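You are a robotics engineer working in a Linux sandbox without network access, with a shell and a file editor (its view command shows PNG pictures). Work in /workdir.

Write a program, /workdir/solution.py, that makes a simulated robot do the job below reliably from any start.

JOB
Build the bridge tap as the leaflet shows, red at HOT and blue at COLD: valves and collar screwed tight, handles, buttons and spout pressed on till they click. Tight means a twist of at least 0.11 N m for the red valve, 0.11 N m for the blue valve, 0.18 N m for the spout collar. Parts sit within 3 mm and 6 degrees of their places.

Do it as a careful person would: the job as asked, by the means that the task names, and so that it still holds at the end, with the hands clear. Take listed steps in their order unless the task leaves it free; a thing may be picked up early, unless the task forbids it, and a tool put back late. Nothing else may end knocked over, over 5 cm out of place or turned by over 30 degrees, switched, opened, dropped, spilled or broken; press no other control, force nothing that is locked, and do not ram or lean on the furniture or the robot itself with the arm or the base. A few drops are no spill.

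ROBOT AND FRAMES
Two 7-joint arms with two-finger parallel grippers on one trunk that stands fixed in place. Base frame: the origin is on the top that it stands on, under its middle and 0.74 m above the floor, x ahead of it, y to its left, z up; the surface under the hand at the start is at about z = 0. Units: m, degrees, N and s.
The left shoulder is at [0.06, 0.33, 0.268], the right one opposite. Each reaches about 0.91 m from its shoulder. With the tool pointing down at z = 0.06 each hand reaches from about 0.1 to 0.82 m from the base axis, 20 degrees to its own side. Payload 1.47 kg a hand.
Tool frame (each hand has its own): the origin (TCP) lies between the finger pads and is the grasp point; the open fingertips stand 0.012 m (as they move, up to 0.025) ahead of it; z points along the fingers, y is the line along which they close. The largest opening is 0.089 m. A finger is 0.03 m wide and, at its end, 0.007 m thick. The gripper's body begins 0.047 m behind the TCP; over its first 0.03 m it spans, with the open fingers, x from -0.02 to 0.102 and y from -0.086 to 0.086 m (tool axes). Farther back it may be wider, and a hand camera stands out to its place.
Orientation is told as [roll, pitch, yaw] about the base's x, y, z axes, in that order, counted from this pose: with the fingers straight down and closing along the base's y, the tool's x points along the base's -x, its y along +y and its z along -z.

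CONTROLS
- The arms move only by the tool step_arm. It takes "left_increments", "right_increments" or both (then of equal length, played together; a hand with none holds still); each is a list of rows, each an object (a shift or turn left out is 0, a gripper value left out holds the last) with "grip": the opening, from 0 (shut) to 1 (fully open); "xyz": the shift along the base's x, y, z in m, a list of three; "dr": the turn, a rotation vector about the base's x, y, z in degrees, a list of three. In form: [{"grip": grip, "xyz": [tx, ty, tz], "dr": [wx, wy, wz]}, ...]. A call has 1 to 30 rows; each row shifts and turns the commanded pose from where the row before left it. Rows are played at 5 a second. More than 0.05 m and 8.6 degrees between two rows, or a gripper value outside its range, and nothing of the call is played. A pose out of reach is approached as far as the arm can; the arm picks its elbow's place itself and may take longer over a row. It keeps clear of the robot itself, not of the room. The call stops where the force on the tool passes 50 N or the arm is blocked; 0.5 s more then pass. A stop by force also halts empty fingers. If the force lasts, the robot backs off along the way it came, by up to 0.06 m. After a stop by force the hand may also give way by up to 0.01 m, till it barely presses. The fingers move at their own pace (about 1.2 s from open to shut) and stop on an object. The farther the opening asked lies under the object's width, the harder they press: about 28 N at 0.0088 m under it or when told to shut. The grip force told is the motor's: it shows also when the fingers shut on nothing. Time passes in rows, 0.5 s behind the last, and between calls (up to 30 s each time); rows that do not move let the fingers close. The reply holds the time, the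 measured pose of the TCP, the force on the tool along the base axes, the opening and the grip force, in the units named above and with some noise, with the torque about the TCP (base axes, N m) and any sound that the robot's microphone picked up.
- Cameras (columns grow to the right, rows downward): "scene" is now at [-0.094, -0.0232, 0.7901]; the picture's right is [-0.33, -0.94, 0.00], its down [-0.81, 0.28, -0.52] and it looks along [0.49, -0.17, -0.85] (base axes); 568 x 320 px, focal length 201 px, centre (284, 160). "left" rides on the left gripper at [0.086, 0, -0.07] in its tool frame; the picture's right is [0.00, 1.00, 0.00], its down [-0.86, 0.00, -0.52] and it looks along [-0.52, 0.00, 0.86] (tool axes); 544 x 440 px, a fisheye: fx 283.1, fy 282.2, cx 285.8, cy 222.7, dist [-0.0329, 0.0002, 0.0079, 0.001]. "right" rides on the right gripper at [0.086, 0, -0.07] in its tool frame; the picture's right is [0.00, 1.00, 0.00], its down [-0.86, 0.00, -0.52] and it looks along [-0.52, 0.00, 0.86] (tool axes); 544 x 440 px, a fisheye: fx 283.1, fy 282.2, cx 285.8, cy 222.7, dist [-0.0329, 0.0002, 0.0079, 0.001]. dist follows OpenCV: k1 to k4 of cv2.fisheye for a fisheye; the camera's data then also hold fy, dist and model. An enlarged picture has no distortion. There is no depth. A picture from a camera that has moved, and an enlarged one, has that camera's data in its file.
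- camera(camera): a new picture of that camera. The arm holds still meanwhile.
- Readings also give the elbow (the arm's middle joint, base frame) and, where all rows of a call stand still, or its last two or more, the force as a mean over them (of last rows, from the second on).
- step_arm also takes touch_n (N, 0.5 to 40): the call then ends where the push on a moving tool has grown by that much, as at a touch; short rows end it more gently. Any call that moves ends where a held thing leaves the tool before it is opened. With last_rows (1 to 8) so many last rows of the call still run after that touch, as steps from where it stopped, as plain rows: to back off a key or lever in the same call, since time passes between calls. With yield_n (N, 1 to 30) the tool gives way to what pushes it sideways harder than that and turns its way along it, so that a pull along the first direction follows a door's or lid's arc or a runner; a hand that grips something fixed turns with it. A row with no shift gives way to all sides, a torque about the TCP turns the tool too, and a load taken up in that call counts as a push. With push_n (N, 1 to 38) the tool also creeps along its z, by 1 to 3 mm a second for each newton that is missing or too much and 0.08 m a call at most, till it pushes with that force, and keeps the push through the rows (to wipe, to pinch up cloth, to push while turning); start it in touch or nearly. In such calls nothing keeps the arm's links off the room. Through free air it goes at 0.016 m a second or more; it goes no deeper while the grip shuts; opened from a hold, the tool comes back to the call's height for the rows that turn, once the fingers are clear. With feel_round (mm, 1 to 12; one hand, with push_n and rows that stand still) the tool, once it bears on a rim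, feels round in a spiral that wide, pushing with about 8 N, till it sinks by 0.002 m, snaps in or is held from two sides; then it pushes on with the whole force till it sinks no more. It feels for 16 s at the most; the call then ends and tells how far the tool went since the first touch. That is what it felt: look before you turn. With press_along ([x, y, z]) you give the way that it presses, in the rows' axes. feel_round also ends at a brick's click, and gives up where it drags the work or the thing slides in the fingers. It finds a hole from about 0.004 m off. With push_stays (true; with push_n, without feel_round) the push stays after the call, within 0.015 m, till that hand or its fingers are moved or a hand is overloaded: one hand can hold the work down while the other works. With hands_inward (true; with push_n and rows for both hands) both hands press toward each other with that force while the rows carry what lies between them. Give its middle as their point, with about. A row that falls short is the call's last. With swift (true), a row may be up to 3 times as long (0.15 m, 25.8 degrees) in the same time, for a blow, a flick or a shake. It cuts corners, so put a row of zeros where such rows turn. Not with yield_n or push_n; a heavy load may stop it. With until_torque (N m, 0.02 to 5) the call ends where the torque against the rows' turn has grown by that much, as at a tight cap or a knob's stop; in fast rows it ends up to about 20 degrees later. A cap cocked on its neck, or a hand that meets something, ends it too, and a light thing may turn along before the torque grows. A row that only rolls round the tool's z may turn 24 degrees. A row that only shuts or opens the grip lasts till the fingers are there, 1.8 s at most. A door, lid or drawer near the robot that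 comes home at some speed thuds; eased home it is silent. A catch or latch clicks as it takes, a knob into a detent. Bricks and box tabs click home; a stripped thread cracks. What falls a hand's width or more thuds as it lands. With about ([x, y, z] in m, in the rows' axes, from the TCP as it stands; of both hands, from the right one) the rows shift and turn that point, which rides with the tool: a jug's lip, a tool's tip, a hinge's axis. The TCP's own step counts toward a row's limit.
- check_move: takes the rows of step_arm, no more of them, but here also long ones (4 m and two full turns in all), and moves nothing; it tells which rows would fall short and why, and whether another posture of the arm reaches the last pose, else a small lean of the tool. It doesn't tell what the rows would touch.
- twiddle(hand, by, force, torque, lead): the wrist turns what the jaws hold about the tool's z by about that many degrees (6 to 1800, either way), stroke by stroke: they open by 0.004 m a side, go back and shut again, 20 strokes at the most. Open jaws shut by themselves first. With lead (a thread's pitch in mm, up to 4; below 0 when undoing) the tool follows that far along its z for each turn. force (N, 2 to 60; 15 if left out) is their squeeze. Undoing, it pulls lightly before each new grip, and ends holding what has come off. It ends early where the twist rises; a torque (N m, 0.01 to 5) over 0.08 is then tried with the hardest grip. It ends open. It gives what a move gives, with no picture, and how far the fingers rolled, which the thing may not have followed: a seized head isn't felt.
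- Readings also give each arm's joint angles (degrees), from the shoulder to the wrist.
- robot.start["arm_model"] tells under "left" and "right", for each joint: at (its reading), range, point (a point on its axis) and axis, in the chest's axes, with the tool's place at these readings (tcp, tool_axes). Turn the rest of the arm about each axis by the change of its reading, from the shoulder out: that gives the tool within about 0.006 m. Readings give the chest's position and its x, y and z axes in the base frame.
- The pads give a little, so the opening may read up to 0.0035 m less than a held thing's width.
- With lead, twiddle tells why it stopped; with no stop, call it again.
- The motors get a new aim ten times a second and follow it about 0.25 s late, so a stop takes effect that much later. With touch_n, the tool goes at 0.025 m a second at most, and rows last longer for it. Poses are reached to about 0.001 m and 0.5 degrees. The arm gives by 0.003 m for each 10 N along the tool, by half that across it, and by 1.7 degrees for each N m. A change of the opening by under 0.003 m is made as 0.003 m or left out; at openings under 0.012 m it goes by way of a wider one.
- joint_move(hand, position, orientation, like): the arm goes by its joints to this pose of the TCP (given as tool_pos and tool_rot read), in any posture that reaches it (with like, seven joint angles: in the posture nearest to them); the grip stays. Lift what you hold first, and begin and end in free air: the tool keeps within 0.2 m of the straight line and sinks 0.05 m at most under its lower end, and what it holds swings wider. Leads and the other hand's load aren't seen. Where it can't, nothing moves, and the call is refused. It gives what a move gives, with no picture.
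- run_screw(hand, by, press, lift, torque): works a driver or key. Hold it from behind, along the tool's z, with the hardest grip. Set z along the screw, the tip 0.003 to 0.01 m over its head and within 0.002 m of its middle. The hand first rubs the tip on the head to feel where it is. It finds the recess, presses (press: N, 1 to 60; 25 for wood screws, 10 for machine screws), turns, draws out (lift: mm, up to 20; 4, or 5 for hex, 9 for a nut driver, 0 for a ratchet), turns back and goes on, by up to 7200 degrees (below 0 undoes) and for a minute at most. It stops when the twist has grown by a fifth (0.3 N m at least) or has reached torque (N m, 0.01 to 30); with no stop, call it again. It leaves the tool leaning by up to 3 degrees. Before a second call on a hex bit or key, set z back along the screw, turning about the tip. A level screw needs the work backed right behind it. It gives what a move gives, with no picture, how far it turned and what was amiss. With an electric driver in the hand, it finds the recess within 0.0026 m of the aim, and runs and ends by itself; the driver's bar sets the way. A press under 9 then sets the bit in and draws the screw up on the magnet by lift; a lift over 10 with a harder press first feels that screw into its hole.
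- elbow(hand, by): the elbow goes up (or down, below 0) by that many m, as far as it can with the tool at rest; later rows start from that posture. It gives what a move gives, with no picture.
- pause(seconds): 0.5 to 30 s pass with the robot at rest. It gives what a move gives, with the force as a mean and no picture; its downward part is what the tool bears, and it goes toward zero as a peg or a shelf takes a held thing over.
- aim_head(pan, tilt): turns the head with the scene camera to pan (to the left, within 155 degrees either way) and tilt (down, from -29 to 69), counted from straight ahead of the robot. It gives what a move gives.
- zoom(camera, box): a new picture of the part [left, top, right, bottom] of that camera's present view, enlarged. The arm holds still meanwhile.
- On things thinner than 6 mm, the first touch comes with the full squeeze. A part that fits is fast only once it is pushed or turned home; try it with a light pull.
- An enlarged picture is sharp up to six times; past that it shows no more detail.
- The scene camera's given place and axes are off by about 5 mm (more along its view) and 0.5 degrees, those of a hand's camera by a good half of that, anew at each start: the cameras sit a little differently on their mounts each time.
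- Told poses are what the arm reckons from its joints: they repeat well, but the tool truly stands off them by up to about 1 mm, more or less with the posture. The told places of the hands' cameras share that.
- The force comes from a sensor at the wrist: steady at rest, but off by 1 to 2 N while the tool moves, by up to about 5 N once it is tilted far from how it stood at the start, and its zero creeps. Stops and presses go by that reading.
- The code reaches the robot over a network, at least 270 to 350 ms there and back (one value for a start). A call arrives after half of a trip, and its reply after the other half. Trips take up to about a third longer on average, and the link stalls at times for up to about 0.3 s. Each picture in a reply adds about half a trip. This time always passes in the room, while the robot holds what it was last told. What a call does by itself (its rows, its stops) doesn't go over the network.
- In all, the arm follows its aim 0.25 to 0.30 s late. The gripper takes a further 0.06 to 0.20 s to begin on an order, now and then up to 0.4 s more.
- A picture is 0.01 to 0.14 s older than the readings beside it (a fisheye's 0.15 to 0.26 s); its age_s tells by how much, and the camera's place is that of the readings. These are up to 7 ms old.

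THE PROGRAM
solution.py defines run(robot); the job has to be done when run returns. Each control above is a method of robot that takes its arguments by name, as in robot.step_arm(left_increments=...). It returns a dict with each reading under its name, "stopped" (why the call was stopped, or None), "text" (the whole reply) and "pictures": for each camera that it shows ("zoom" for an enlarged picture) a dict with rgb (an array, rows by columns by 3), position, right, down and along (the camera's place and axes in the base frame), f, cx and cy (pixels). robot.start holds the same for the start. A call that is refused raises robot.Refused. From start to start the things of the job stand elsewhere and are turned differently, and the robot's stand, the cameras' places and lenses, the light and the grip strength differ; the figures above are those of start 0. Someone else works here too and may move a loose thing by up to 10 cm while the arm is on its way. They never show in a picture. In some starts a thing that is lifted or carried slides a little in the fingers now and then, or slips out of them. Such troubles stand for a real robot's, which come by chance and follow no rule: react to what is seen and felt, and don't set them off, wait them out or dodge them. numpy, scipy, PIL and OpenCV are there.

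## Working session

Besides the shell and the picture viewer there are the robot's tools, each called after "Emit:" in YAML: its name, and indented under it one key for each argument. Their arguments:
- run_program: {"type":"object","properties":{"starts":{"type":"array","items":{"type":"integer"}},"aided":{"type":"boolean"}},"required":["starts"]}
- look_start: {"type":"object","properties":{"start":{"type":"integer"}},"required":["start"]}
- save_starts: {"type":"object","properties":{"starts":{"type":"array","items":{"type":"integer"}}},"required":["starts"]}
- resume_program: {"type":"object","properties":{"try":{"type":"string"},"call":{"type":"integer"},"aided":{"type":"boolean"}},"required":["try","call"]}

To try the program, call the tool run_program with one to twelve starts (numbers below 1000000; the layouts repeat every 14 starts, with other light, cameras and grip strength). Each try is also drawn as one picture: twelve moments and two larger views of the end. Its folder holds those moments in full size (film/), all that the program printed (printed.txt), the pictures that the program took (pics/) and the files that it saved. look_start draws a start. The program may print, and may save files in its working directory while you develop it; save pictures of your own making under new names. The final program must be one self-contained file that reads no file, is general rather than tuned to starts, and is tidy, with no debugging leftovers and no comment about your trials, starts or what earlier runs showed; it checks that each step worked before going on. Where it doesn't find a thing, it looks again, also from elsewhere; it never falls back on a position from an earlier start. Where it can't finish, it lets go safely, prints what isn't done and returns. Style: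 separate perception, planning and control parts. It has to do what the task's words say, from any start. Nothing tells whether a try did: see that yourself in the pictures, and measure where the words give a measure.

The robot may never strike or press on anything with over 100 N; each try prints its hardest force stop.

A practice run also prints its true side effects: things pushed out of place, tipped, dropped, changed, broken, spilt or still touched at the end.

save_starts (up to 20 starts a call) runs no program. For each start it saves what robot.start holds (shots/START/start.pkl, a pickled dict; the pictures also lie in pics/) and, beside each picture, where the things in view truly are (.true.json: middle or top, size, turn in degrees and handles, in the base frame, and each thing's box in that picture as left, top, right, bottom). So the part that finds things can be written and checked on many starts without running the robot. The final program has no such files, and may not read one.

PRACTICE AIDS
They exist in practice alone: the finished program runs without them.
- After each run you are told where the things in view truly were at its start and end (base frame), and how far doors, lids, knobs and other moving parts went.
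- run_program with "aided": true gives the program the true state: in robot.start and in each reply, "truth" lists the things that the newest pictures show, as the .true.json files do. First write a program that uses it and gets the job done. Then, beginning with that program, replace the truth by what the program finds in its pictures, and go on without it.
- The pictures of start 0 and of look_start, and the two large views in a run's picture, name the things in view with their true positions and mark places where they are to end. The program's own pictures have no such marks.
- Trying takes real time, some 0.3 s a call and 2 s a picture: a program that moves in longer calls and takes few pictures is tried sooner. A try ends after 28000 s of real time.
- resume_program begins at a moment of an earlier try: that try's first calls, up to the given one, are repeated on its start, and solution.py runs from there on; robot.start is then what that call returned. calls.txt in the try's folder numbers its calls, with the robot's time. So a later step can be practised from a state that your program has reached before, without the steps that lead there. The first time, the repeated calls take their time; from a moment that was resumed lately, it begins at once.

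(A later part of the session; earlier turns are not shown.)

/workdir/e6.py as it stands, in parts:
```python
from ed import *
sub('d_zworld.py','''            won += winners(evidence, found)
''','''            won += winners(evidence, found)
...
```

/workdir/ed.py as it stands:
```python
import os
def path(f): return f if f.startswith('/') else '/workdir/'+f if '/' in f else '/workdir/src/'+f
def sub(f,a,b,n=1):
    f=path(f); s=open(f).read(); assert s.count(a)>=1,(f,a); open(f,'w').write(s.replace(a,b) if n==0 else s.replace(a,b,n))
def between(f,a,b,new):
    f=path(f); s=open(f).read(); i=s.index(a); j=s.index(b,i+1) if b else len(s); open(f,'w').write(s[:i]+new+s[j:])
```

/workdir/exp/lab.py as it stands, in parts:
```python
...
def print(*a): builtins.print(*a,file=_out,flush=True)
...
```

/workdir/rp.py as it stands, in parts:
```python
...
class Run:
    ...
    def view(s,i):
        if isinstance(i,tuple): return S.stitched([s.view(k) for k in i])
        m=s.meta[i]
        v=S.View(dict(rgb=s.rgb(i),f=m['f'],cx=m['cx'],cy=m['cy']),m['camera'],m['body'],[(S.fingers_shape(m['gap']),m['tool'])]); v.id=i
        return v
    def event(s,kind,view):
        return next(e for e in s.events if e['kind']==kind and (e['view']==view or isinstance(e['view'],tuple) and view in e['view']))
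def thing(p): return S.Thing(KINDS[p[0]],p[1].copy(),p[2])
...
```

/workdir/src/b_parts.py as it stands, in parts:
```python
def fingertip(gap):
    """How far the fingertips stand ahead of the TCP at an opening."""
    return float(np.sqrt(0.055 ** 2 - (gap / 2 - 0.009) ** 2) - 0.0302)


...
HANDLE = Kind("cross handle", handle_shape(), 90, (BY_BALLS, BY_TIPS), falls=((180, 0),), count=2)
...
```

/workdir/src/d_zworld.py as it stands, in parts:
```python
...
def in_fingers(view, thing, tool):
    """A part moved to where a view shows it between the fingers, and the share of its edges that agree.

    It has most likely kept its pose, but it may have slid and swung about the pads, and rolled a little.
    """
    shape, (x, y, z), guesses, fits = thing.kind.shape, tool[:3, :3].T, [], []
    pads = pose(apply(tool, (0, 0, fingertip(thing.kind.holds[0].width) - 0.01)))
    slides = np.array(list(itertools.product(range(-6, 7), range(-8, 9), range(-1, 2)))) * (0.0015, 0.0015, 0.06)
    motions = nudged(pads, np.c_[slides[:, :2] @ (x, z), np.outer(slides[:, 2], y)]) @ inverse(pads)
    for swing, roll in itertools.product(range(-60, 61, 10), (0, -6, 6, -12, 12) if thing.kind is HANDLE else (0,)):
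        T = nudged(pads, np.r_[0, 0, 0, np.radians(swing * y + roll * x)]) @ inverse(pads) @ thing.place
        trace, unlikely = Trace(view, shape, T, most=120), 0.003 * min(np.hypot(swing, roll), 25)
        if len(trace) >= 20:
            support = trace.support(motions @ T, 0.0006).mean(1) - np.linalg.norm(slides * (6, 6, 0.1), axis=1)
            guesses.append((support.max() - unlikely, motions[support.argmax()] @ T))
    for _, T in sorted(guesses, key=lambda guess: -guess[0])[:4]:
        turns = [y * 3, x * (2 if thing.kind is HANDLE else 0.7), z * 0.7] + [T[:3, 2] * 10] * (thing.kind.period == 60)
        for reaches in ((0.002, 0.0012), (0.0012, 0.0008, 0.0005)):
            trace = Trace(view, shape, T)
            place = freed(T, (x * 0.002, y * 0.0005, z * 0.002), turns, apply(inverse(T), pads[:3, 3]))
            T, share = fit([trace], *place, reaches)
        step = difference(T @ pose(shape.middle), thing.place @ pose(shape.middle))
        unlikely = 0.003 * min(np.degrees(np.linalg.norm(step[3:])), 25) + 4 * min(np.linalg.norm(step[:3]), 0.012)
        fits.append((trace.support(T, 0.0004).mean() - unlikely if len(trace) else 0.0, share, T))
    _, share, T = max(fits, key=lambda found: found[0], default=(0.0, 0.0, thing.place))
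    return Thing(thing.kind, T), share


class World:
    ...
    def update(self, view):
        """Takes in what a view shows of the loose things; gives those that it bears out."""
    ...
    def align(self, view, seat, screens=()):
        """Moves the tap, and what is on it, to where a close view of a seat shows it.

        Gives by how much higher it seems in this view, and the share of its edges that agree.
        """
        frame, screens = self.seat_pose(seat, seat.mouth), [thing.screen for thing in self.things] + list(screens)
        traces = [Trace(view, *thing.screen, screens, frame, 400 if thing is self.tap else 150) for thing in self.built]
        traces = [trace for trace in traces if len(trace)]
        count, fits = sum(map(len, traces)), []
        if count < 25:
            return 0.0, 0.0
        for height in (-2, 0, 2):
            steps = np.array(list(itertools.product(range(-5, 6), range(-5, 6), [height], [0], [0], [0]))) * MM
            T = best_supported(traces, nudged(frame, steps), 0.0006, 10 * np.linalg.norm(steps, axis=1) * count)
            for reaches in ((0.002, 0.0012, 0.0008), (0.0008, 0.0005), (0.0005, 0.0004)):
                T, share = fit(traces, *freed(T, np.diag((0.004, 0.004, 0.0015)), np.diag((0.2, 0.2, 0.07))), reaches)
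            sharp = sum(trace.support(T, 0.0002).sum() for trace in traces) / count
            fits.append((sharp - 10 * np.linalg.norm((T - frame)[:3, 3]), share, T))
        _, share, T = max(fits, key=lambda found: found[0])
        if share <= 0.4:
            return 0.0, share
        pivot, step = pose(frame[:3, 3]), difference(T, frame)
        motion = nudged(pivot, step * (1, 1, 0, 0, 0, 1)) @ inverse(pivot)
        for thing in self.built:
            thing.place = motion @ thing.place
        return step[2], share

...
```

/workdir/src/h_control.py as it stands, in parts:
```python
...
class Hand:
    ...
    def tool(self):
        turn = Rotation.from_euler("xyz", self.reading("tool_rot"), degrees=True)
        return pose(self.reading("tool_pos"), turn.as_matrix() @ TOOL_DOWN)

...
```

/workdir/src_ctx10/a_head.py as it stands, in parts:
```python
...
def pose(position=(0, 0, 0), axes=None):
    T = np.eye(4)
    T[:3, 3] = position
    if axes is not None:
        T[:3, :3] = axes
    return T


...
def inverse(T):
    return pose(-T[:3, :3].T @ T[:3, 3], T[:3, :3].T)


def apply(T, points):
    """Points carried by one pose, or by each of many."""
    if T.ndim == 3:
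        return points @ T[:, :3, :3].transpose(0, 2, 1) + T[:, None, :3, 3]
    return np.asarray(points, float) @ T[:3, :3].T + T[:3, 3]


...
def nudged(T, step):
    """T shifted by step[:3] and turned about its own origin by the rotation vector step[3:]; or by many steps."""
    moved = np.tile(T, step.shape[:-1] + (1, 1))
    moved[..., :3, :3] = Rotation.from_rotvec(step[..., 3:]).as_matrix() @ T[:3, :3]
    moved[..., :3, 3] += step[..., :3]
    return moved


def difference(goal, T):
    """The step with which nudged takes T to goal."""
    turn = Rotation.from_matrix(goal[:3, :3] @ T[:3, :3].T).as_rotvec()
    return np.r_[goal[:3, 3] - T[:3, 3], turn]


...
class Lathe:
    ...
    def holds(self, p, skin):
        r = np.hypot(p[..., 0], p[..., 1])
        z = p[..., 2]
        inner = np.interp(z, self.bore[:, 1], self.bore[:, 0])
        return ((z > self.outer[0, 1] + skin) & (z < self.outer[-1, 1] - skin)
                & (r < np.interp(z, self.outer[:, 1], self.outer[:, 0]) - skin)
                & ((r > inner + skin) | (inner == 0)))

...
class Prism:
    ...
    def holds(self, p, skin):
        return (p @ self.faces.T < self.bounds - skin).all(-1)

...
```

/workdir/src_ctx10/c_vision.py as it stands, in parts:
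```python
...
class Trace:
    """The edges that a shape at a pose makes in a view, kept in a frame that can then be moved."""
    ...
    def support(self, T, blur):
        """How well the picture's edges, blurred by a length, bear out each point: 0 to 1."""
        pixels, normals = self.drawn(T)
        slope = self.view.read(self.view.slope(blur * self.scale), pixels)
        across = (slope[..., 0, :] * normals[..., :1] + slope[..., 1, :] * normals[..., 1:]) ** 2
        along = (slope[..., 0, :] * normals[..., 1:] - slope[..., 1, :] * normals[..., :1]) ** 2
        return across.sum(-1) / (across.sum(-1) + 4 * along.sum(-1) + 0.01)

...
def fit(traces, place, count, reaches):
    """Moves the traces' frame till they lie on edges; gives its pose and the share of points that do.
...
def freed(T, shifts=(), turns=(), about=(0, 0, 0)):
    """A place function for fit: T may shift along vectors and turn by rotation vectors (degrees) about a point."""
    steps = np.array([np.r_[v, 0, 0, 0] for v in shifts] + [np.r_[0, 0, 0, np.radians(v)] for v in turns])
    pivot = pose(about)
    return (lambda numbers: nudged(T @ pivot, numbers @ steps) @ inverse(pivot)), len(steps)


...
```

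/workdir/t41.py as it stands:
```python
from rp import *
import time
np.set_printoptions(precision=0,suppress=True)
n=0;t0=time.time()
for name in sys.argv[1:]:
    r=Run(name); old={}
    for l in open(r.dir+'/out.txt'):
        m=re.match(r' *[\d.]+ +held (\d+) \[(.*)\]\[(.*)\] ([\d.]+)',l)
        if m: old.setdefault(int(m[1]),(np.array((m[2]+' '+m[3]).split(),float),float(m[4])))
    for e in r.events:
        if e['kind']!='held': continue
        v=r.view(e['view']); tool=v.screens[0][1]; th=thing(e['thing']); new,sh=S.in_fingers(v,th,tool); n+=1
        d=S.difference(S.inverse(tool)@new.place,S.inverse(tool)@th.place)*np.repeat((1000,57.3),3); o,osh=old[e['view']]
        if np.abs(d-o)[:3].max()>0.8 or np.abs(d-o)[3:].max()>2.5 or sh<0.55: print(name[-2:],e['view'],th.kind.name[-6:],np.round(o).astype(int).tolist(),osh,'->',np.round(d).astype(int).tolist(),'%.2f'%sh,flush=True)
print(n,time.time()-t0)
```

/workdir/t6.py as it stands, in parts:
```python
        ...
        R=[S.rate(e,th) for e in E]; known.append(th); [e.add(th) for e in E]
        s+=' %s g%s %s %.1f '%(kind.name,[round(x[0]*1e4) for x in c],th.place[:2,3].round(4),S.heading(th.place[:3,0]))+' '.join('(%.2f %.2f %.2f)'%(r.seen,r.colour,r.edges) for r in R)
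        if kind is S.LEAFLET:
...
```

```bash
cd /workdir && export OMP_NUM_THREADS=1 OPENBLAS_NUM_THREADS=1 PYTHONPATH=/workdir && python3 - <<'E'
from ed import *
sub('d_zworld.py','''            guesses.append((support.max() - unlikely, motions[support.argmax()] @ T))
    for _, T in sorted(guesses, key=lambda guess: -guess[0])[:4]:
''','''            guesses.append((support.max() - unlikely, motions[support.argmax()] @ T))
    for T in [thing.place] + [T for _, T in sorted(guesses, key=lambda guess: -guess[0])[:4]]:
''')
sub('d_zworld.py','''fits.append((trace.support(T, 0.0004).mean() - unlikely if len(trace) else 0.0, share, T))''','''fits.append((trace.support(T, 0.0004).mean() + 0.3 * share - unlikely if len(trace) else 0.0, share, T))''')
sub('d_zworld.py','''key=lambda found: found[0], default=(0.0, 0.0, thing.place))''','''key=lambda found: found[0])''')
E
./mk.sh; (python3 t41.py 030_start32 030_start36 030_start33 > o1.txt &  python3 t41.py 030_start41 030_start40 030_start35 > o2.txt; wait); cat o1.txt o2.txt
```

```text
Traceback (most recent call last):
  File "/workdir/t41.py", line 1, in <module>
    from rp import *
  File "/workdir/rp.py", line 2, in <module>
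    import glob,pickle,numpy as np,cv2,sys,os,re
ModuleNotFoundError: No module named 'cv2'
Traceback (most recent call last):
  File "/workdir/t41.py", line 1, in <module>
    from rp import *
  File "/workdir/rp.py", line 2, in <module>
    import glob,pickle,numpy as np,cv2,sys,os,re
ModuleNotFoundError: No module named 'cv2'
```

```bash
cd /workdir && cat rp.py; sed -n 1,273p src/c_vision.py
```

```text
"""offline replay of a run's views"""
import glob,pickle,numpy as np,cv2,sys,os,re
from PIL import Image
from dev import *
S=load()
KINDS={k.name:k for k in S.BLOCKS+S.PARTS+(S.TAP,S.LEAFLET)}
class Run:
    def __init__(s,name):
        s.dir=sorted(glob.glob('/workdir/runs/*%s'%name))[-1] if not os.path.isdir('/workdir/runs/'+name) else '/workdir/runs/'+name
        d=pickle.load(open(s.dir+'/log.pkl','rb')); s.meta={v['id']:v for v in d['views']}; s.events=d['events']
        s.pics=sorted(glob.glob(s.dir+'/pics/*_zoom.png'),key=lambda f:int(os.path.basename(f).split('_')[0]))
    def rgb(s,i):
        f=s.dir+'/v%03d.jpg'%i
        return np.array(Image.open(f if os.path.exists(f) else s.pics[i-1]).convert('RGB'))
    def view(s,i):
        if isinstance(i,tuple): return S.stitched([s.view(k) for k in i])
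        m=s.meta[i]
        v=S.View(dict(rgb=s.rgb(i),f=m['f'],cx=m['cx'],cy=m['cy']),m['camera'],m['body'],[(S.fingers_shape(m['gap']),m['tool'])]); v.id=i
        return v
    def event(s,kind,view):
        return next(e for e in s.events if e['kind']==kind and (e['view']==view or isinstance(e['view'],tuple) and view in e['view']))
def thing(p): return S.Thing(KINDS[p[0]],p[1].copy(),p[2])
def world(d):
    w=S.World(S.Table(d['table'][0],*(2*d['table'][1]))); w.tap=d['tap'] and thing(d['tap']); w.leaflet=d['leaflet'] and thing(d['leaflet']); w.hot=d['hot']
    w.loose=[thing(p) for p in d['loose']]; w.mounted={S.SEATS[k]:thing(p) for k,p in d['mounted'].items()}; w.fallen={KINDS[n] for n in d['fallen']}
    return w
def montage(ims,cols,out='m.png',size=544):
    ims=[cv2.resize(i,(size,size),interpolation=cv2.INTER_AREA) if i.shape[:2]!=(size,size) else i for i in ims]
    while len(ims)%cols: ims.append(np.zeros_like(ims[0]))
    cv2.imwrite(out,np.vstack([np.hstack(ims[k:k+cols]) for k in range(0,len(ims),cols)]))
def show(r,i,overlay=True):
    ev=[e for e in r.events if e['view']==i or isinstance(e['view'],tuple) and i in e['view']]
    v=r.view(ev[0]['view'] if ev else i); im=draw(S,v,[],gamma=0.8); held=[]
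    for e in ev if overlay else []:
        if e['kind']=='held':
            t,sh=S.in_fingers(v,thing(e['thing']),v.screens[0][1]); held=[t.screen]; draw(S,v,[t.screen],col=(255,255,0),im=im)
        if e['kind']=='align':
            w=world(e['world']); seat=S.SEATS[e['seat']]; sc=[(seat.kind.shape,p) for p in e['screens']]
            z,_=w.align(v,seat,sc); bb=[(t.kind.shape,S.raised(t.place,z)) for t in w.built]; draw(S,v,bb,bb+sc,im=im)
        if e['kind']=='on_seat':
            w=world(e['world']); t=w.on_seat(v,S.SEATS[e['seat']],e['rise']); draw(S,v,[t.screen] if t else [],[x.screen for x in w.built],col=(255,0,255),im=im)
        if e['kind']=='update':
            w=world(e['world']); draw(S,v,[t.screen for t in w.loose],col=(0,0,255),im=im); won=w.update(v); draw(S,v,[t.screen for t in won+w.fixed],im=im)
    cv2.putText(im,str(i),(5,20),0,0.7,(0,255,255),2)
    return im
if __name__=='__main__':
    a=sys.argv[1:]; plain='-p' in a; a=[x for x in a if x!='-p']; ims=[]
    for x in a:
        if not x.isdigit(): r=Run(x)
        else: ims.append(show(r,int(x),not plain))
    montage(ims,min(3,len(ims)) if len(ims)!=4 else 2)
# ======================================================================
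# PERCEPTION
# ======================================================================

# Each colour as a stretch between two pairs of colour ratios, counted from the table's, and its width.
HUES = {"table": ((0, 0), (0.1, 0.07), 0.08), "copper": ((0.12, -0.015), (0.72, 0.215), 0.09),
        "wood": ((0.22, 0.11), (0.42, 0.2), 0.065), "brass": ((0.15, 0.13), (0.4, 0.36), 0.12),
        "red": ((0.75, 0), (1.7, 0.13), 0.17), "blue": ((-0.15, -0.24), (-0.8, -0.52), 0.17),
        "white": ((0.02, -0.08), (0.16, 0), 0.08), "paper": ((0.1, -0.04), (0.24, 0.06), 0.075)}


class View:
    """A picture without distortion, with its camera's pose (x right, y down, z along).

    body holds spheres that covered the robot when it was taken, screens the shapes and poses
    of the fingers in front of the camera, and ground the tone that the table has for this camera.
    """

    def __init__(self, picture, camera, body=np.zeros((0, 4)), screens=(), ground=None):
        self.rgb, self.camera, self.body, self.screens = picture["rgb"], camera, body, tuple(screens)
        self.f, self.centre = picture["f"], np.array([picture["cx"], picture["cy"]]) - 0.5
        self.size, self.ground, self.slopes = np.array(self.rgb.shape[1::-1]), ground, {}
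        self.mast = [(MAST, np.eye(4))] if len(body) else []

    @property
    def eye(self):
        return self.camera[:3, 3]

    def tones(self):
        """Brightness and two colour ratios, on a log scale so that shade matters little."""
        log = cv2.GaussianBlur(np.log(self.rgb.astype(np.float32) + 24), (0, 0), 0.8)
        r, g, b = np.moveaxis(log, 2, 0)
        return np.dstack([(r + g + b) / 3 * 0.6, (r - g) * 1.3, (g - b) * 0.7]).astype(np.float32)

    def likeness(self):
        """For each pixel and each of the colours, how much it looks like it: 0 to 1."""
        light, ratios = self.tones[..., 0] - self.ground[0], self.tones[..., 1:] - self.ground[1:]
        maps = {"dark": np.clip(-(light + 0.45) / 0.15, 0, 1)}
        for colour, (start, end, width) in HUES.items():
            off, run = ratios - np.float32(start), np.float32(end) - np.float32(start)
            off -= np.clip(off @ run / (run @ run), 0, 1)[..., None] * run
            maps[colour] = 1 / (1 + ((off[..., 0] ** 2 + off[..., 1] ** 2) / width ** 2) ** 2)
        around = cv2.medianBlur(np.uint8(np.clip(light * 100 + 128, 0, 255)), 2 * min(int(0.035 * self.f / self.eye[2]), 120) + 1)
        bright = np.clip((light - (around.astype(np.float32) - 128) / 100 - 0.03) / 0.07, 0, 1)
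        maps["table"] = np.maximum(maps["table"] * (1 - 0.8 * bright), 0.5 * maps["dark"])
        for metal in ("copper", "brass"):
            maps[metal] = np.maximum(maps[metal], 0.9 * bright * maps["white"])
        maps["paper"] = np.maximum(maps["paper"], 0.6 * (1 - maps["table"]))
        maps["white"] = np.maximum(maps["white"] * (0.6 + 0.4 * bright) * (1 - maps["dark"]), 0.9 * maps["table"])
        return np.dstack([maps[colour].astype(np.float16) for colour in COLOURS])

    def slope(self, blur):
        """The change of the tones along columns and rows over a distance of so many pixels."""
        blur = float(max(1, round(blur)))
        if blur not in self.slopes:
            soft = cv2.GaussianBlur(self.tones, (0, 0), blur)
            self.slopes[blur] = np.stack([np.float16(a * 2.5 * blur) for a in np.gradient(soft, axis=(1, 0))], 2)
        return self.slopes[blur]

    def blind(self):
        """Where the robot's arms and its mast are in the picture."""
        rays = self.rays(np.stack(np.meshgrid(*(np.arange(1.5, n, 4) for n in self.size)), -1))
        mask = np.uint8([blocked(self.eye, self.eye + 3 * row, self.body + (0, 0, 0, 0.003)) for row in rays])
        mask = cv2.resize(mask, tuple(self.size), interpolation=cv2.INTER_NEAREST)
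        return silhouette(self, MAST, np.eye(4), mask) > 0

    def sees(self, pixels):
        """Which pixels are in the picture and not on the robot."""
        return self.shows(pixels) & ~self.read(self.blind, pixels)

    def commonest_tone(self, pixels):
        tones = self.read(self.tones, pixels[::1 + len(pixels) // 1000])
        alike = cdist(tones * (0.1, 1, 1), tones * (0.1, 1, 1)) < 0.05
        return np.median(tones[alike[alike.sum(1).argmax()]], axis=0)

    def project(self, points):
        p = (np.asarray(points) - self.eye) @ self.camera[:3, :3]
        return self.centre + self.f * p[..., :2] / np.maximum(p[..., 2:], 0.005)

    def rays(self, pixels):
        xy = (np.asarray(pixels, float) - self.centre) / self.f
        return unit(np.concatenate([xy, np.ones_like(xy[..., :1])], -1) @ self.camera[:3, :3].T)

    def on_level(self, pixels, z):
        """Where these pixels lie if they are at this height."""
        rays = self.rays(pixels)
        return self.eye + rays * (z - self.eye[2]) / np.minimum(rays[..., 2:], -1e-3)

    def shows(self, pixels):
        column, row = pixels[..., 0], pixels[..., 1]
        return (column > 2) & (row > 2) & (column < self.size[0] - 3) & (row < self.size[1] - 3)

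    def scale(self, point):
        """Pixels for each metre at this point."""
        return self.f / max((point - self.eye) @ self.camera[:3, 2], 0.02)

    def read(self, image, pixels):
        """The values of an image at the nearest pixels."""
        whole = np.clip(pixels + 0.5, 0, self.size - 1).astype(int)
        values = image[whole[..., 1], whole[..., 0]]
        return np.float32(values) if image.dtype == np.float16 else values

    def sample(self, image, pixels):
        """The values of an image between pixels."""
        pixels = pixels.astype(np.float32)
        return cv2.remap(image, pixels[..., 0], pixels[..., 1], cv2.INTER_LINEAR,
                         borderMode=cv2.BORDER_REPLICATE)


def blocked(eye, points, spheres):
    """Which points one of the spheres hides from an eye."""
    spheres = spheres[np.linalg.norm(spheres[:, :3] - eye, axis=1) > spheres[:, 3] + 0.012]
    towards, radii, sight = np.float32(spheres[:, :3] - eye), np.float32(spheres[:, 3]), np.float32(points - eye)
    along = np.float32(unit(sight)) @ towards.T
    nearest = np.clip(along, 0, np.linalg.norm(sight, axis=-1, keepdims=True))
    return ((towards ** 2).sum(1) + nearest * (nearest - 2 * along) < radii ** 2).any(-1)


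def stitched(views):
    """One view made of several that were taken from one place, with their exposures evened out."""
    first = views[0]
    corners = np.vstack([first.project(view.eye + view.rays([(3, 3), view.size - 4])) for view in views])
    low = np.sort(corners, 0)[len(corners) // 4 - 1]
    size = tuple((np.sort(corners, 0)[-len(corners) // 4] - low).astype(int))
    whole, filled = np.zeros(size[::-1] + (3,), np.float32), np.zeros(size[::-1], bool)
    for view in views:
        ratio = first.f / view.f
        warp = np.c_[np.eye(2) * ratio, first.centre - low - ratio * view.centre]
        part = cv2.warpAffine(view.rgb.astype(np.float32) + 1, warp, size, borderValue=(np.nan,) * 3)
        here = np.isfinite(part).all(2)
        if (here & filled).any():
            part *= np.median(whole[here & filled] / part[here & filled], axis=0)
        whole[here & ~filled] = part[here & ~filled]
        filled |= here
    cx, cy = first.centre - low + 0.5
    return View({"rgb": whole, "f": first.f, "cx": cx, "cy": cy}, first.camera, first.body, first.screens, first.ground)


def silhouette(view, shape, T, canvas=None, colour=None):
    """Marks the pixels that a shape covers, or its pieces of one colour."""
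    canvas = np.zeros(view.rgb.shape[:2], np.uint8) if canvas is None else canvas
    for lump in (apply(T, lump) for lump, its in shape.lumps if colour in (None, its)):
        depth = (lump - view.eye) @ view.camera[:3, 2] - 0.01
        ahead = depth > 0
        if not ahead.any() or np.linalg.norm(lump.mean(0) - view.eye) < np.ptp(lump, axis=0).min() / 2:
            continue
        share = (depth[ahead, None] / (depth[ahead, None] - depth[~ahead]))[..., None]
        cuts = lump[ahead, None] * (1 - share) + lump[~ahead] * share
        corners = view.project(np.vstack([lump[ahead], cuts.reshape(-1, 3)]))
        cv2.fillConvexPoly(canvas, cv2.convexHull((corners * 8).astype(np.int32)), 1, shift=3)
    return canvas


def unhidden(view, points, screens):
    """Which points the view shows, with neither the robot nor one of these shapes before them."""
    index = np.flatnonzero(view.shows(view.project(points)))
    index = index[~blocked(view.eye, points[index], view.body)]
    for shape, place in (*screens, *view.screens, *view.mast):
        into = inverse(place)
        index = index[~shape.hides(apply(into, points[index]), apply(into, view.eye))]
    return index


class Trace:
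    """The edges that a shape at a pose makes in a view, kept in a frame that can then be moved."""

    def __init__(self, view, shape, T, screens=(), frame=None, most=300):
        sight = apply(inverse(T), view.eye) - shape.points
        left, right = (shape.left * sight).sum(1) > 0, (shape.right * sight).sum(1) > 0
        index = np.flatnonzero((left != right) | (shape.sharp & left))
        index = index[view.shows(view.project(apply(T, shape.points[index])))]
        index = index[::1 + len(index) // (2 * most)]
        index = index[unhidden(view, apply(T, shape.points[index]), ((shape, T), *screens))]
        local = np.eye(4) if frame is None else inverse(frame) @ T
        self.view, self.scale = view, view.scale(apply(T, shape.middle))
        self.points, self.tangents = apply(local, shape.points[index]), shape.tangents[index] @ local[:3, :3].T

    def __len__(self):
        return len(self.points)

    def keep(self, chosen):
        self.points, self.tangents = self.points[chosen], self.tangents[chosen]
        return self

    def pixels(self, T):
        return self.view.project(apply(T, self.points))

    def drawn(self, T):
        """The pixels of the edges and their normals there, for one pose of the frame or for many."""
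        pixels = self.pixels(T)
        along = unit(self.view.project(apply(T, self.points + self.tangents * 1e-4)) - pixels)
        return pixels, along[..., ::-1] * (-1, 1)

    def support(self, T, blur):
        """How well the picture's edges, blurred by a length, bear out each point: 0 to 1."""
        pixels, normals = self.drawn(T)
        slope = self.view.read(self.view.slope(blur * self.scale), pixels)
        across = (slope[..., 0, :] * normals[..., :1] + slope[..., 1, :] * normals[..., 1:]) ** 2
        along = (slope[..., 0, :] * normals[..., 1:] - slope[..., 1, :] * normals[..., :1]) ** 2
        return across.sum(-1) / (across.sum(-1) + 4 * along.sum(-1) + 0.01)

    def nearest_edges(self, T, reach):
        """For each point the offset (pixels) of the likeliest edge within reach, and its weight."""
        pixels, normals = self.drawn(T)
        offsets = np.arange(-np.ceil(reach) - 2, np.ceil(reach) + 3)
        line, along = pixels[:, None] + normals[:, None] * offsets[:, None], normals[:, None, ::-1] * (1, -1)
        tones = sum(self.view.sample(self.view.tones, line + along * s) for s in (-1.2, 0, 1.2)) / 3
        strength = np.linalg.norm(tones[:, 2:] - tones[:, :-2], axis=2)
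        before, middle, after = strength[:, :-2], strength[:, 1:-1], strength[:, 2:]
        merit = np.where((middle >= before) & (middle > after), middle / (middle + 0.06), 0)
        best = (merit * np.exp(-0.7 * (offsets[2:-2] / reach) ** 2)).argmax(1)
        a, b, c, merit = (values[np.arange(len(best)), best] for values in (before, middle, after, merit))
        fraction = np.clip(0.5 * (a - c) / np.minimum(a - 2 * b + c, -1e-9), -0.5, 0.5)
        return offsets[2:-2][best] + fraction, np.where(b > 0.018, merit, 0)


def best_supported(traces, poses, blur, penalties=0.0):
    """The one of many poses at which the traces lie best on edges."""
    batches = np.array_split(np.asarray(poses), 1 + len(poses) // 500)
    sums = [sum(trace.support(batch, blur).sum(1) for trace in traces) for batch in batches]
    return poses[(np.concatenate(sums) - penalties).argmax()]


def fit(traces, place, count, reaches):
    """Moves the traces' frame till they lie on edges; gives its pose and the share of points that do.

    place turns count numbers into a pose; each number is expected to stay within about 1.
    """
    traces, numbers, share = [trace for trace in traces if len(trace)], np.zeros(count), 0.0
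    for reach in reaches if traces else ():
        T, rows = place(numbers), []
        moved = [place(numbers + step) for step in np.eye(count) * 0.01]
        for trace in traces:
            span = max(2.0, reach * trace.scale)
            pixels, normals = trace.drawn(T)
            slopes = ((trace.pixels(np.array(moved)) - pixels) * normals).sum(2).T / 0.01
            rows.append((*trace.nearest_edges(T, span), slopes, np.full(len(trace), span / 3)))
        offsets, merits, J, spread = (np.concatenate(column) for column in zip(*rows))
        step = np.zeros(count)
        for _ in range(6):
            weights = merits / (1 + ((offsets - J @ step) / spread) ** 2) ** 2 / (4 * spread) ** 2
            step = np.linalg.solve(J.T * weights @ J + np.eye(count), J.T * weights @ offsets - numbers)
        numbers = numbers + step
        share = float(np.mean((np.abs(offsets - J @ step) < 1.5 * spread) & (merits > 0.3)))
    return place(numbers), share


def freed(T, shifts=(), turns=(), about=(0, 0, 0)):
    """A place function for fit: T may shift along vectors and turn by rotation vectors (degrees) about a point."""
    steps = np.array([np.r_[v, 0, 0, 0] for v in shifts] + [np.r_[0, 0, 0, np.radians(v)] for v in turns])
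    pivot = pose(about)
    return (lambda numbers: nudged(T @ pivot, numbers @ steps) @ inverse(pivot)), len(steps)


def finger_trace(picture, mount, gap):
    """The outline of the fingertips against what is behind them, in the tool frame."""
    view, shape = View(picture, mount), fingers_shape(gap)
    trace = Trace(view, shape, np.eye(4), most=600)
    pixels, normals = trace.drawn(np.eye(4))
    covered = view.read(silhouette(view, shape, np.eye(4)), pixels[:, None] + normals[:, None] * [[-2.5], [2.5]])
    return trace.keep((covered[:, 0] != covered[:, 1]) & (trace.points[:, 2] > fingertip(gap) - 0.024))


def true_mount(mount, shots):
    """Where a camera truly sits on its hand, from pictures of the fingers and their openings."""
    traces, axes = [finger_trace(picture, mount, gap) for picture, gap in shots], mount[:3, :3].T
    shifts = np.array(list(itertools.product(range(-8, 9), range(-8, 9), range(-18, 19, 2)))) * MM @ axes
    T = best_supported(traces, np.array([pose(shift) for shift in shifts]), 0.0006)
    T, share = fit(traces, *freed(T, axes * 0.004, axes * 0.25, mount[:3, 3]), (0.003, 0.002, 0.001, 0.0006, 0.0004))
    return inverse(T) @ mount, share
```

```bash
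cd /workdir && export OMP_NUM_THREADS=1 OPENBLAS_NUM_THREADS=1 && (python3 t41.py 030_start32 030_start36 030_start33 > o1.txt &  python3 t41.py 030_start41 030_start40 030_start35 > o2.txt; wait); cat o1.txt o2.txt
```

```text
32 71 button [-1, 0, 6, 0, 0, 0] 0.66 -> [0, 0, 5, 0, 1, 0] 0.69
32 83 button [-2, 0, 2, 0, -7, 0] 0.5 -> [0, 0, 0, 0, 0, 0] 0.61
32 84 button [-2, 0, 2, 0, 0, 0] 0.49 -> [0, 0, 1, 0, 10, 0] 0.50
32 85 button [-1, 0, 2, 0, 0, 0] 0.54 -> [0, 0, 1, 0, 10, 0] 0.53
32 86 button [0, 0, 0, 0, 1, 0] 0.45 -> [-5, 0, -5, 0, -43, 0] 0.55
32 87 button [0, 0, 0, 0, 1, 0] 0.47 -> [1, 0, 0, 0, 7, 0] 0.49
32 88 button [0, 0, 0, 0, 0, 0] 0.59 -> [2, 0, 0, 0, 10, 0] 0.51
32 89 button [0, 0, 0, 0, 0, 0] 0.56 -> [2, 0, 0, 0, 10, 0] 0.56
32 95 button [-1, 0, 1, 0, 0, 0] 0.54 -> [0, 0, 0, 0, 0, 0] 0.62
36 31  valve [0, 0, 0, 0, -1, 0] 0.48 -> [0, 0, 0, 0, -1, 0] 0.48
36 47  valve [0, 0, 0, 0, -2, 0] 0.47 -> [0, 0, 0, 0, -2, 0] 0.47
36 48  valve [0, 0, -1, 0, -2, 0] 0.52 -> [1, 0, -1, 0, -2, 0] 0.52
36 67 shroud [0, 0, 0, 0, 0, 0] 0.68 -> [0, 0, 1, 0, 3, 0] 0.61
36 84 button [-1, 0, 1, 0, 0, 0] 0.79 -> [0, 0, 0, 0, 0, 0] 0.80
36 99 button [-1, 0, 1, 0, 0, 0] 0.66 -> [0, 0, -1, 0, -1, 0] 0.73
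36 100 button [0, 0, 0, 0, 0, 0] 0.72 -> [1, 0, -1, 0, -1, 0] 0.72
36 103 button [0, 0, 1, 0, 0, 0] 0.67 -> [1, 0, -1, 0, -3, 0] 0.78
36 104 button [-1, 0, 1, 0, 1, 0] 0.63 -> [0, 0, -1, 0, -1, 0] 0.73
36 107 button [0, 0, 0, 0, 0, 0] 0.59 -> [0, 0, 1, 0, -2, 0] 0.75
36 108 button [0, 0, 0, 0, 0, 0] 0.58 -> [0, 0, 0, 0, -3, 0] 0.75
36 111 button [-2, 0, 1, 0, 0, 0] 0.57 -> [-1, 0, 0, 0, -2, 0] 0.72
36 112 button [0, 0, 0, 0, 0, 0] 0.64 -> [3, 0, -2, 0, -6, 0] 0.79
36 115 button [0, 0, 1, 0, 0, 0] 0.67 -> [1, 0, -1, 0, -1, 0] 0.72
36 116 button [0, 0, 0, 0, 1, 0] 0.64 -> [0, 0, -1, 0, -1, 0] 0.69
36 119 button [0, 0, 1, 0, 0, 0] 0.65 -> [1, 0, -1, 0, -1, 0] 0.75
36 120 button [-1, 0, 2, 0, 1, 0] 0.68 -> [0, 0, 1, 0, -4, 0] 0.67
36 123 button [-1, 0, 2, 0, 0, 0] 0.51 -> [0, 0, 1, 0, -4, 0] 0.74
36 124 button [0, 0, 0, 0, 0, 0] 0.65 -> [1, 0, -1, 0, -4, 0] 0.70
36 132 button [-2, 0, 2, 0, 0, 0] 0.75 -> [0, 0, -1, 0, -1, 0] 0.75
36 133 button [0, 0, 0, 0, 1, 0] 0.73 -> [1, 0, -1, 0, -1, 0] 0.64
36 136 button [0, 0, 1, 0, 0, 0] 0.63 -> [1, 0, -1, 0, -3, 0] 0.73
36 137 button [-1, 0, 1, 0, 1, 0] 0.68 -> [0, 0, -1, 0, -1, 0] 0.67
36 140 button [-2, 0, 2, 0, 1, 0] 0.56 -> [0, 0, 1, 0, -2, 0] 0.72
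36 141 button [0, 0, 0, 0, 0, 0] 0.66 -> [1, 0, -1, 0, -4, 0] 0.67
36 144 button [0, 0, 1, 0, -1, 0] 0.55 -> [0, 0, 0, 0, -2, 0] 0.75
36 148 button [-2, 0, 2, 0, -2, 0] 0.71 -> [0, 0, -1, 0, -1, 0] 0.71
36 149 button [0, 0, 0, 0, 1, 0] 0.71 -> [1, 0, -1, 0, 0, 0] 0.71
36 152 button [0, 0, 1, 0, 0, 0] 0.65 -> [1, 0, -1, 0, -1, 0] 0.73
36 153 button [-1, 0, 1, 0, 1, 0] 0.7 -> [1, 0, -1, 0, -3, 0] 0.73
36 156 button [-2, 0, 2, 0, 0, 0] 0.64 -> [0, 0, 0, 0, -2, 0] 0.73
36 163 button [-1, 0, 0, 0, -3, 0] 0.74 -> [0, 0, 0, 0, 0, 0] 0.68
33 18  valve [0, 0, 0, 0, 0, 3] 0.6 -> [-1, 0, 1, 0, -1, 2] 0.67
33 45 shroud [-3, 0, 6, 0, 11, 0] 0.5 -> [0, 0, 0, 0, 0, 0] 0.91
33 46 shroud [-3, 0, 2, 0, 0, 0] 0.69 -> [3, 0, -6, 0, -11, 0] 0.92
33 50 shroud [-1, 0, 0, 0, 4, 0] 0.35 -> [0, 0, 0, 0, 0, 0] 0.83
33 52 shroud [4, 0, 1, 0, -18, 0] 0.58 -> [0, 0, 0, 0, 0, 0] 0.79
33 53 shroud [2, 0, -4, 0, 0, 0] 0.47 -> [-4, 0, -1, 0, 18, 0] 0.81
33 54 shroud [2, 0, -3, 0, 0, 0] 0.48 -> [-4, 0, -2, 0, 18, 0] 0.82
33 55 shroud [2, 0, -4, 0, 0, 0] 0.48 -> [-4, 0, -2, 0, 18, 0] 0.81
33 56 shroud [1, 0, -1, 0, 0, 0] 0.46 -> [-4, 0, -1, 0, 18, 0] 0.83
33 63 shroud [2, 0, -7, 0, -20, 0] 0.85 -> [1, 0, -7, 0, -23, 0] 0.71
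33 69 shroud [-2, 0, 1, 0, 4, 0] 0.54 -> [0, 0, 1, 0, 0, 0] 0.86
33 70 shroud [5, 0, 0, 0, 2, 0] 0.49 -> [6, 0, 0, 0, -1, 0] 0.83
33 77 handle [0, 0, 0, 0, -1, 0] 0.4 -> [0, -1, 0, 5, 0, 0] 0.88
33 78 handle [0, 0, 0, 0, -1, 0] 0.45 -> [0, -1, 0, 5, 0, 0] 0.87
33 79 handle [0, 0, 0, 0, -1, 0] 0.43 -> [0, -1, 0, 5, 0, 0] 0.84
33 80 handle [-1, 0, 0, 0, -5, 0] 0.5 -> [0, -1, 0, 5, 0, 0] 0.85
33 101 handle [-1, 0, 2, 0, 0, 0] 0.39 -> [0, 1, 0, -6, -1, 0] 0.80
33 102 handle [-1, 0, 1, 0, 1, 0] 0.41 -> [0, 1, 0, -6, -1, 0] 0.82
33 103 handle [-1, 0, 1, 0, 1, 0] 0.42 -> [0, 1, 0, -6, -1, 0] 0.82
33 104 handle [-1, 0, 1, 0, 1, 0] 0.46 -> [0, 1, 0, -6, -1, 0] 0.85
33 133 button [0, 0, 0, 0, 0, 0] 0.79 -> [1, 0, 0, 0, 3, 0] 0.76
33 162  spout [0, 0, 0, 0, 0, 0] 0.64 -> [2, 0, -2, 0, 3, 0] 0.82
189 150.2665708065033
41 70 handle [0, 0, 0, 0, 8, 0] 0.45 -> [0, -2, -1, 12, 0, 0] 0.87
41 71 handle [1, 0, 0, 0, 9, 0] 0.42 -> [0, -2, -1, 12, 0, 0] 0.87
41 72 handle [1, 0, 0, 0, 9, 0] 0.42 -> [0, -2, -1, 12, 0, 0] 0.88
41 73 handle [0, 0, 0, 0, 0, 0] 0.34 -> [0, -3, -1, 12, 0, 0] 0.89
41 85 button [-1, 0, 1, 0, 0, 0] 0.75 -> [0, 0, 0, 0, 0, 0] 0.72
41 100 n bush [-1, 0, -3, 0, -1, 0] 0.78 -> [-3, 0, -1, 0, -3, 0] 0.54
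40 25  valve [-1, 0, 0, 0, 0, 0] 0.44 -> [-1, 0, 0, 0, 0, 0] 0.44
40 30  valve [8, 1, -6, 0, 2, 0] 0.49 -> [5, 1, -3, 0, -25, 0] 0.53
40 31  valve [4, 0, -3, 0, -6, 0] 0.28 -> [5, 1, -3, 1, -21, 0] 0.45
40 42  valve [-1, 0, 1, 0, 0, 0] 0.52 -> [0, 1, 0, 1, 0, 0] 0.77
40 47  valve [-2, 0, 0, 1, 0, 0] 0.48 -> [-2, 0, 0, 1, 0, 0] 0.48
40 48  valve [-2, 0, 0, 0, 0, 0] 0.45 -> [-2, 0, 0, 1, 0, 0] 0.45
40 86 handle [-2, 0, -5, 0, -15, 0] 0.32 -> [-6, 0, -11, 0, -36, 0] 0.89
40 87 handle [-2, 0, -5, 0, -15, 0] 0.33 -> [-6, 0, -11, 0, -36, 0] 0.91
40 88 handle [-2, 0, -5, 0, -15, 0] 0.38 -> [-6, 0, -11, 0, -36, 0] 0.90
40 89 handle [-2, 0, -5, 0, -12, 0] 0.33 -> [-6, 0, -11, 0, -36, 0] 0.93
40 101 handle [-3, 0, 1, 0, 0, 0] 0.74 -> [-2, 0, 0, -1, 0, 0] 0.82
40 115 button [-4, 0, 3, 0, -3, 0] 0.56 -> [-2, 0, 1, 0, -1, 0] 0.77
40 117 button [-1, 0, 0, 0, -3, 0] 0.52 -> [0, 0, 0, 0, 0, 0] 0.84
35 29  valve [-2, 0, 0, 0, 0, 0] 0.37 -> [-1, 0, 0, 0, -1, 0] 0.37
35 30  valve [-2, 0, 0, 0, 0, 0] 0.39 -> [-2, 0, 0, 0, 0, 0] 0.39
35 81 button [-1, 0, 1, 0, 0, 0] 0.75 -> [0, 0, 0, 0, 0, 0] 0.80
125 103.02175974845886
```

```bash
cd /workdir && export OMP_NUM_THREADS=1 OPENBLAS_NUM_THREADS=1 && python3 rp.py 030_start35 29 030_start36 47 030_start40 25 30 030_start41 100 030_start32 86
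```

```text
(no output)
```

View /workdir/m.png

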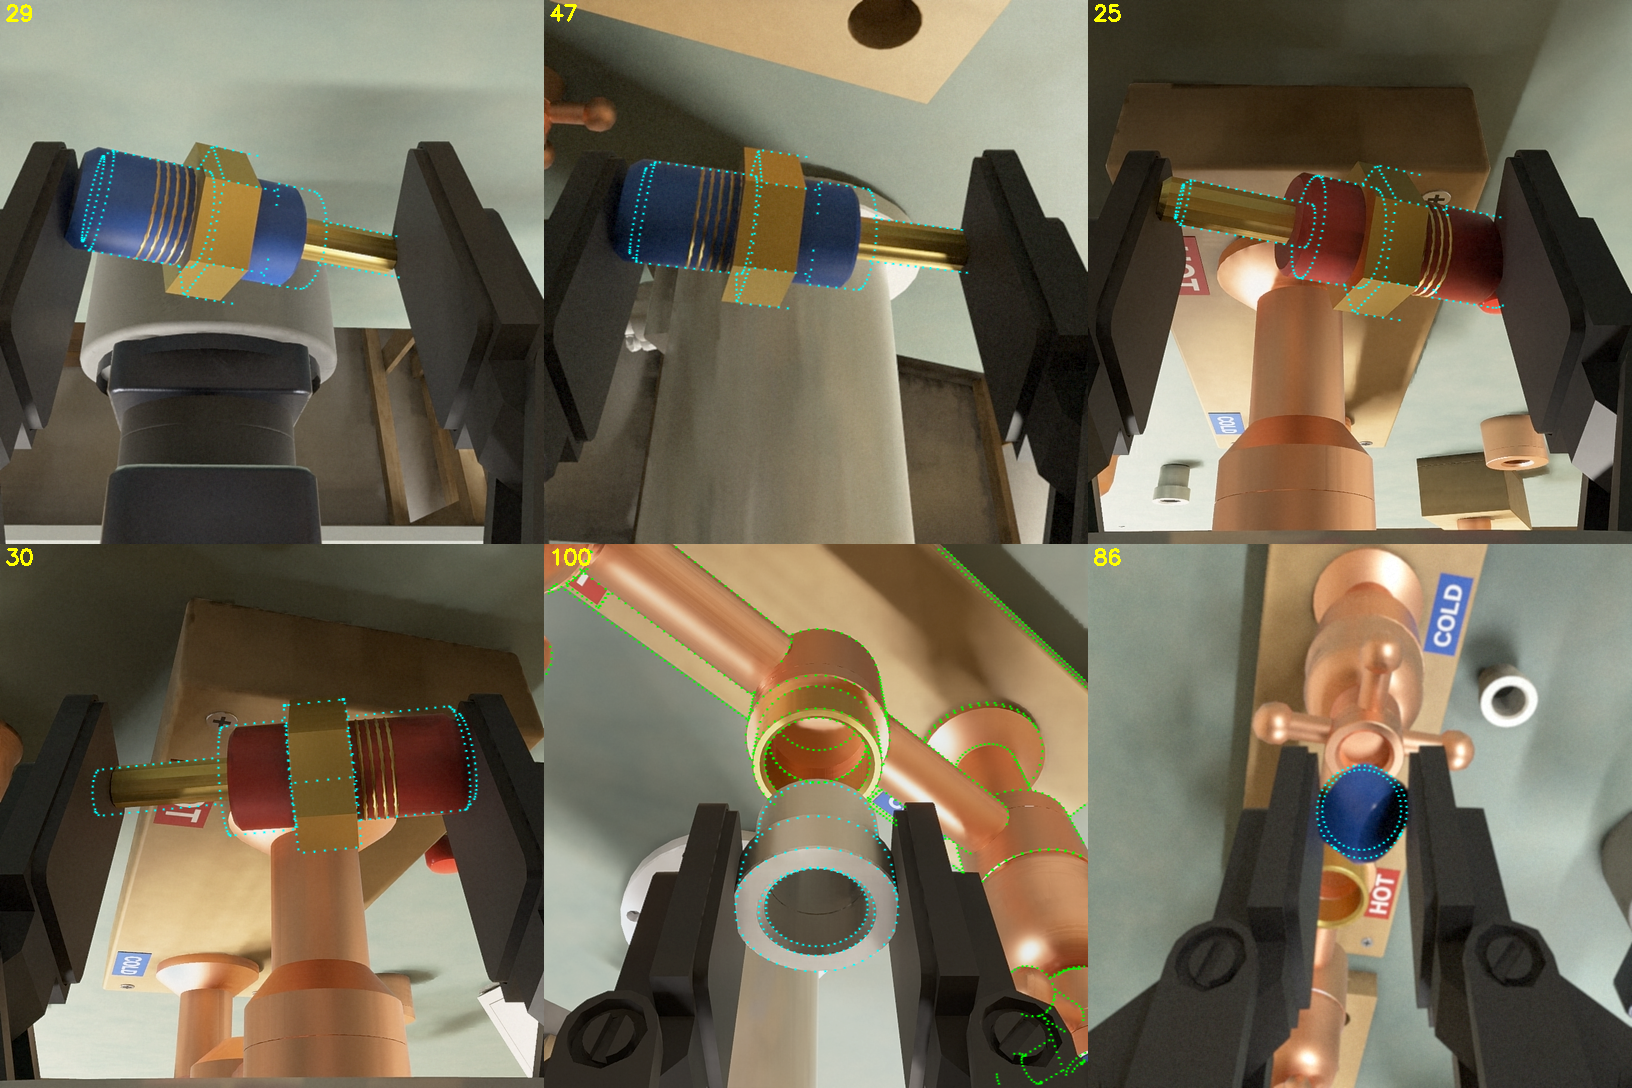

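```bash
cd /workdir && export OMP_NUM_THREADS=1 OPENBLAS_NUM_THREADS=1 && cat > t42.py <<'E'
from rp import *
import itertools
np.set_printoptions(precision=1,suppress=True)
r=Run(sys.argv[1]); e=r.event('held',int(sys.argv[2])); view=r.view(e['view']); tool=view.screens[0][1]; thing=thing(e['thing'])
globals().update({k:v for k,v in vars(S).items() if k not in('thing','view','tool')})
shape, (x, y, z), guesses, fits = thing.kind.shape, tool[:3, :3].T, [], []
pads = pose(apply(tool, (0, 0, fingertip(thing.kind.holds[0].width) - 0.01)))
slides = np.array(list(itertools.product(range(-6, 7), range(-8, 9), range(-1, 2)))) * (0.0015, 0.0015, 0.06)
motions = nudged(pads, np.c_[slides[:, :2] @ (x, z), np.outer(slides[:, 2], y)]) @ inverse(pads)
D=lambda T: difference(inverse(tool)@T,inverse(tool)@thing.place)*np.repeat((1000,57.3),3)
for swing, roll in itertools.product(range(-60, 61, 10), (0, -6, 6, -12, 12) if thing.kind is HANDLE else (0,)):
    T = nudged(pads, np.r_[0, 0, 0, np.radians(swing * y + roll * x)]) @ inverse(pads) @ thing.place
    trace, unlikely = Trace(view, shape, T, most=120), 0.003 * min(np.hypot(swing, roll), 25)
    if len(trace) >= 20:
        support = trace.support(motions @ T, 0.0006).mean(1) - np.linalg.norm(slides * (6, 6, 0.1), axis=1)
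        guesses.append((support.max() - unlikely, motions[support.argmax()] @ T))
for s,T in [(0,thing.place)]+sorted(guesses, key=lambda guess: -guess[0])[:6]:
    T0=T
    turns = [y * 3, x * (2 if thing.kind is HANDLE else 0.7), z * 0.7] + [T[:3, 2] * 10] * (thing.kind.period == 60)
    for reaches in ((0.002, 0.0012), (0.0012, 0.0008, 0.0005)):
        trace = Trace(view, shape, T)
        place = freed(T, (x * 0.002, y * 0.0005, z * 0.002), turns, apply(inverse(T), pads[:3, 3]))
        T, share = fit([trace], *place, reaches)
    print('%.2f'%s,D(T0),'->',D(T),'%.2f %.2f'%(trace.support(T, 0.0004).mean(),share),len(trace))
E
python3 t42.py 030_start41 100; python3 t42.py 030_start33 63; python3 t42.py 030_start32 86
```

```text
0.00 [0. 0. 0. 0. 0. 0.] -> [ 0.3 -0.  -0.2 -0.  -0.2 -0. ] 0.19 0.23 212
0.63 [-4.5  0.  -0.1 -0.  -3.4  0. ] -> [-3.4 -0.  -1.4 -0.  -2.6  0. ] 0.64 0.54 213
0.53 [-5.9  0.  -0.2 -0.  -6.6  0. ] -> [-4.5 -0.  -0.8  0.  -3.6  0. ] 0.59 0.45 217
0.46 [-1.6  0.  -1.6  0.   6.6 -0. ] -> [-1.1 -0.  -1.5 -0.   5.9  0. ] 0.45 0.44 209
0.44 [-11.7   0.   -1.1  -0.  -16.6  -0. ] -> [-11.7   0.1  -1.    0.  -16.2  -0. ] 0.44 0.20 218
0.41 [-19.2   0.   -9.2  -0.  -50.   -0. ] -> [-19.7   0.   -9.7  -0.1 -50.   -0. ] 0.38 0.27 211
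0.37 [-19.2   0.   -9.   -0.  -40.   -0. ] -> [-18.2   0.2  -8.5  -0.  -40.1  -0. ] 0.38 0.30 210
0.00 [0. 0. 0. 0. 0. 0.] -> [ 0.2 -0.1 -1.   0.  -0.8 -0. ] 0.32 0.34 158
0.65 [  0.4  -0.   -7.2  -0.  -23.4   0. ] -> [  1.1   0.   -7.3  -0.  -22.9  -0. ] 0.70 0.71 142
0.60 [  0.3  -0.   -8.4  -0.  -26.6   0. ] -> [  1.    0.   -7.8  -0.  -24.8   0. ] 0.66 0.70 148
0.48 [  1.1  -0.   -4.8  -0.  -13.4  -0. ] -> [  0.5  -0.1  -5.5   0.  -14.4  -0. ] 0.47 0.47 139
0.45 [  2.1   0.  -10.7  -0.  -36.6   0. ] -> [  2.3   0.  -10.9  -0.  -36.    0. ] 0.46 0.31 117
0.43 [ 9.7 -0.  -0.3  0.   3.4  0. ] -> [ 9.4 -0.  -0.8 -0.   2.1 -0.1] 0.41 0.37 153
0.41 [  4.5   0.  -14.5  -0.  -46.6  -0. ] -> [  4.1  -0.  -14.7  -0.  -46.8   0. ] 0.46 0.26 109
0.00 [0. 0. 0. 0. 0. 0.] -> [ 0.  -0.   0.  -0.   0.2 -0. ] 0.52 0.45 96
0.57 [ -2.5   0.   -4.   -0.  -30.   -0. ] -> [ -2.3  -0.1  -3.9   0.  -30.3  -0. ] 0.59 0.41 106
0.57 [ -5.4   0.   -5.6  -0.  -43.4  -0. ] -> [ -4.8  -0.3  -5.2   0.1 -43.4  -0. ] 0.62 0.55 106
0.57 [ -3.8  -0.   -1.3  -0.  -23.4  -0. ] -> [ -4.1   0.2  -1.6  -0.1 -23.7  -0. ] 0.58 0.40 106
0.57 [ -3.1   0.    0.7  -0.  -10.    0. ] -> [-2.9  0.   0.5 -0.  -9.9 -0. ] 0.57 0.33 106
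0.56 [-1.1  0.  -0.2 -0.  -3.4 -0. ] -> [-0.8 -0.   0.1 -0.  -3.3 -0. ] 0.53 0.46 99
0.55 [-0.9  0.   1.8  0.   6.6  0. ] -> [-0.1 -0.1  2.   0.   7.4  0. ] 0.56 0.39 107
```

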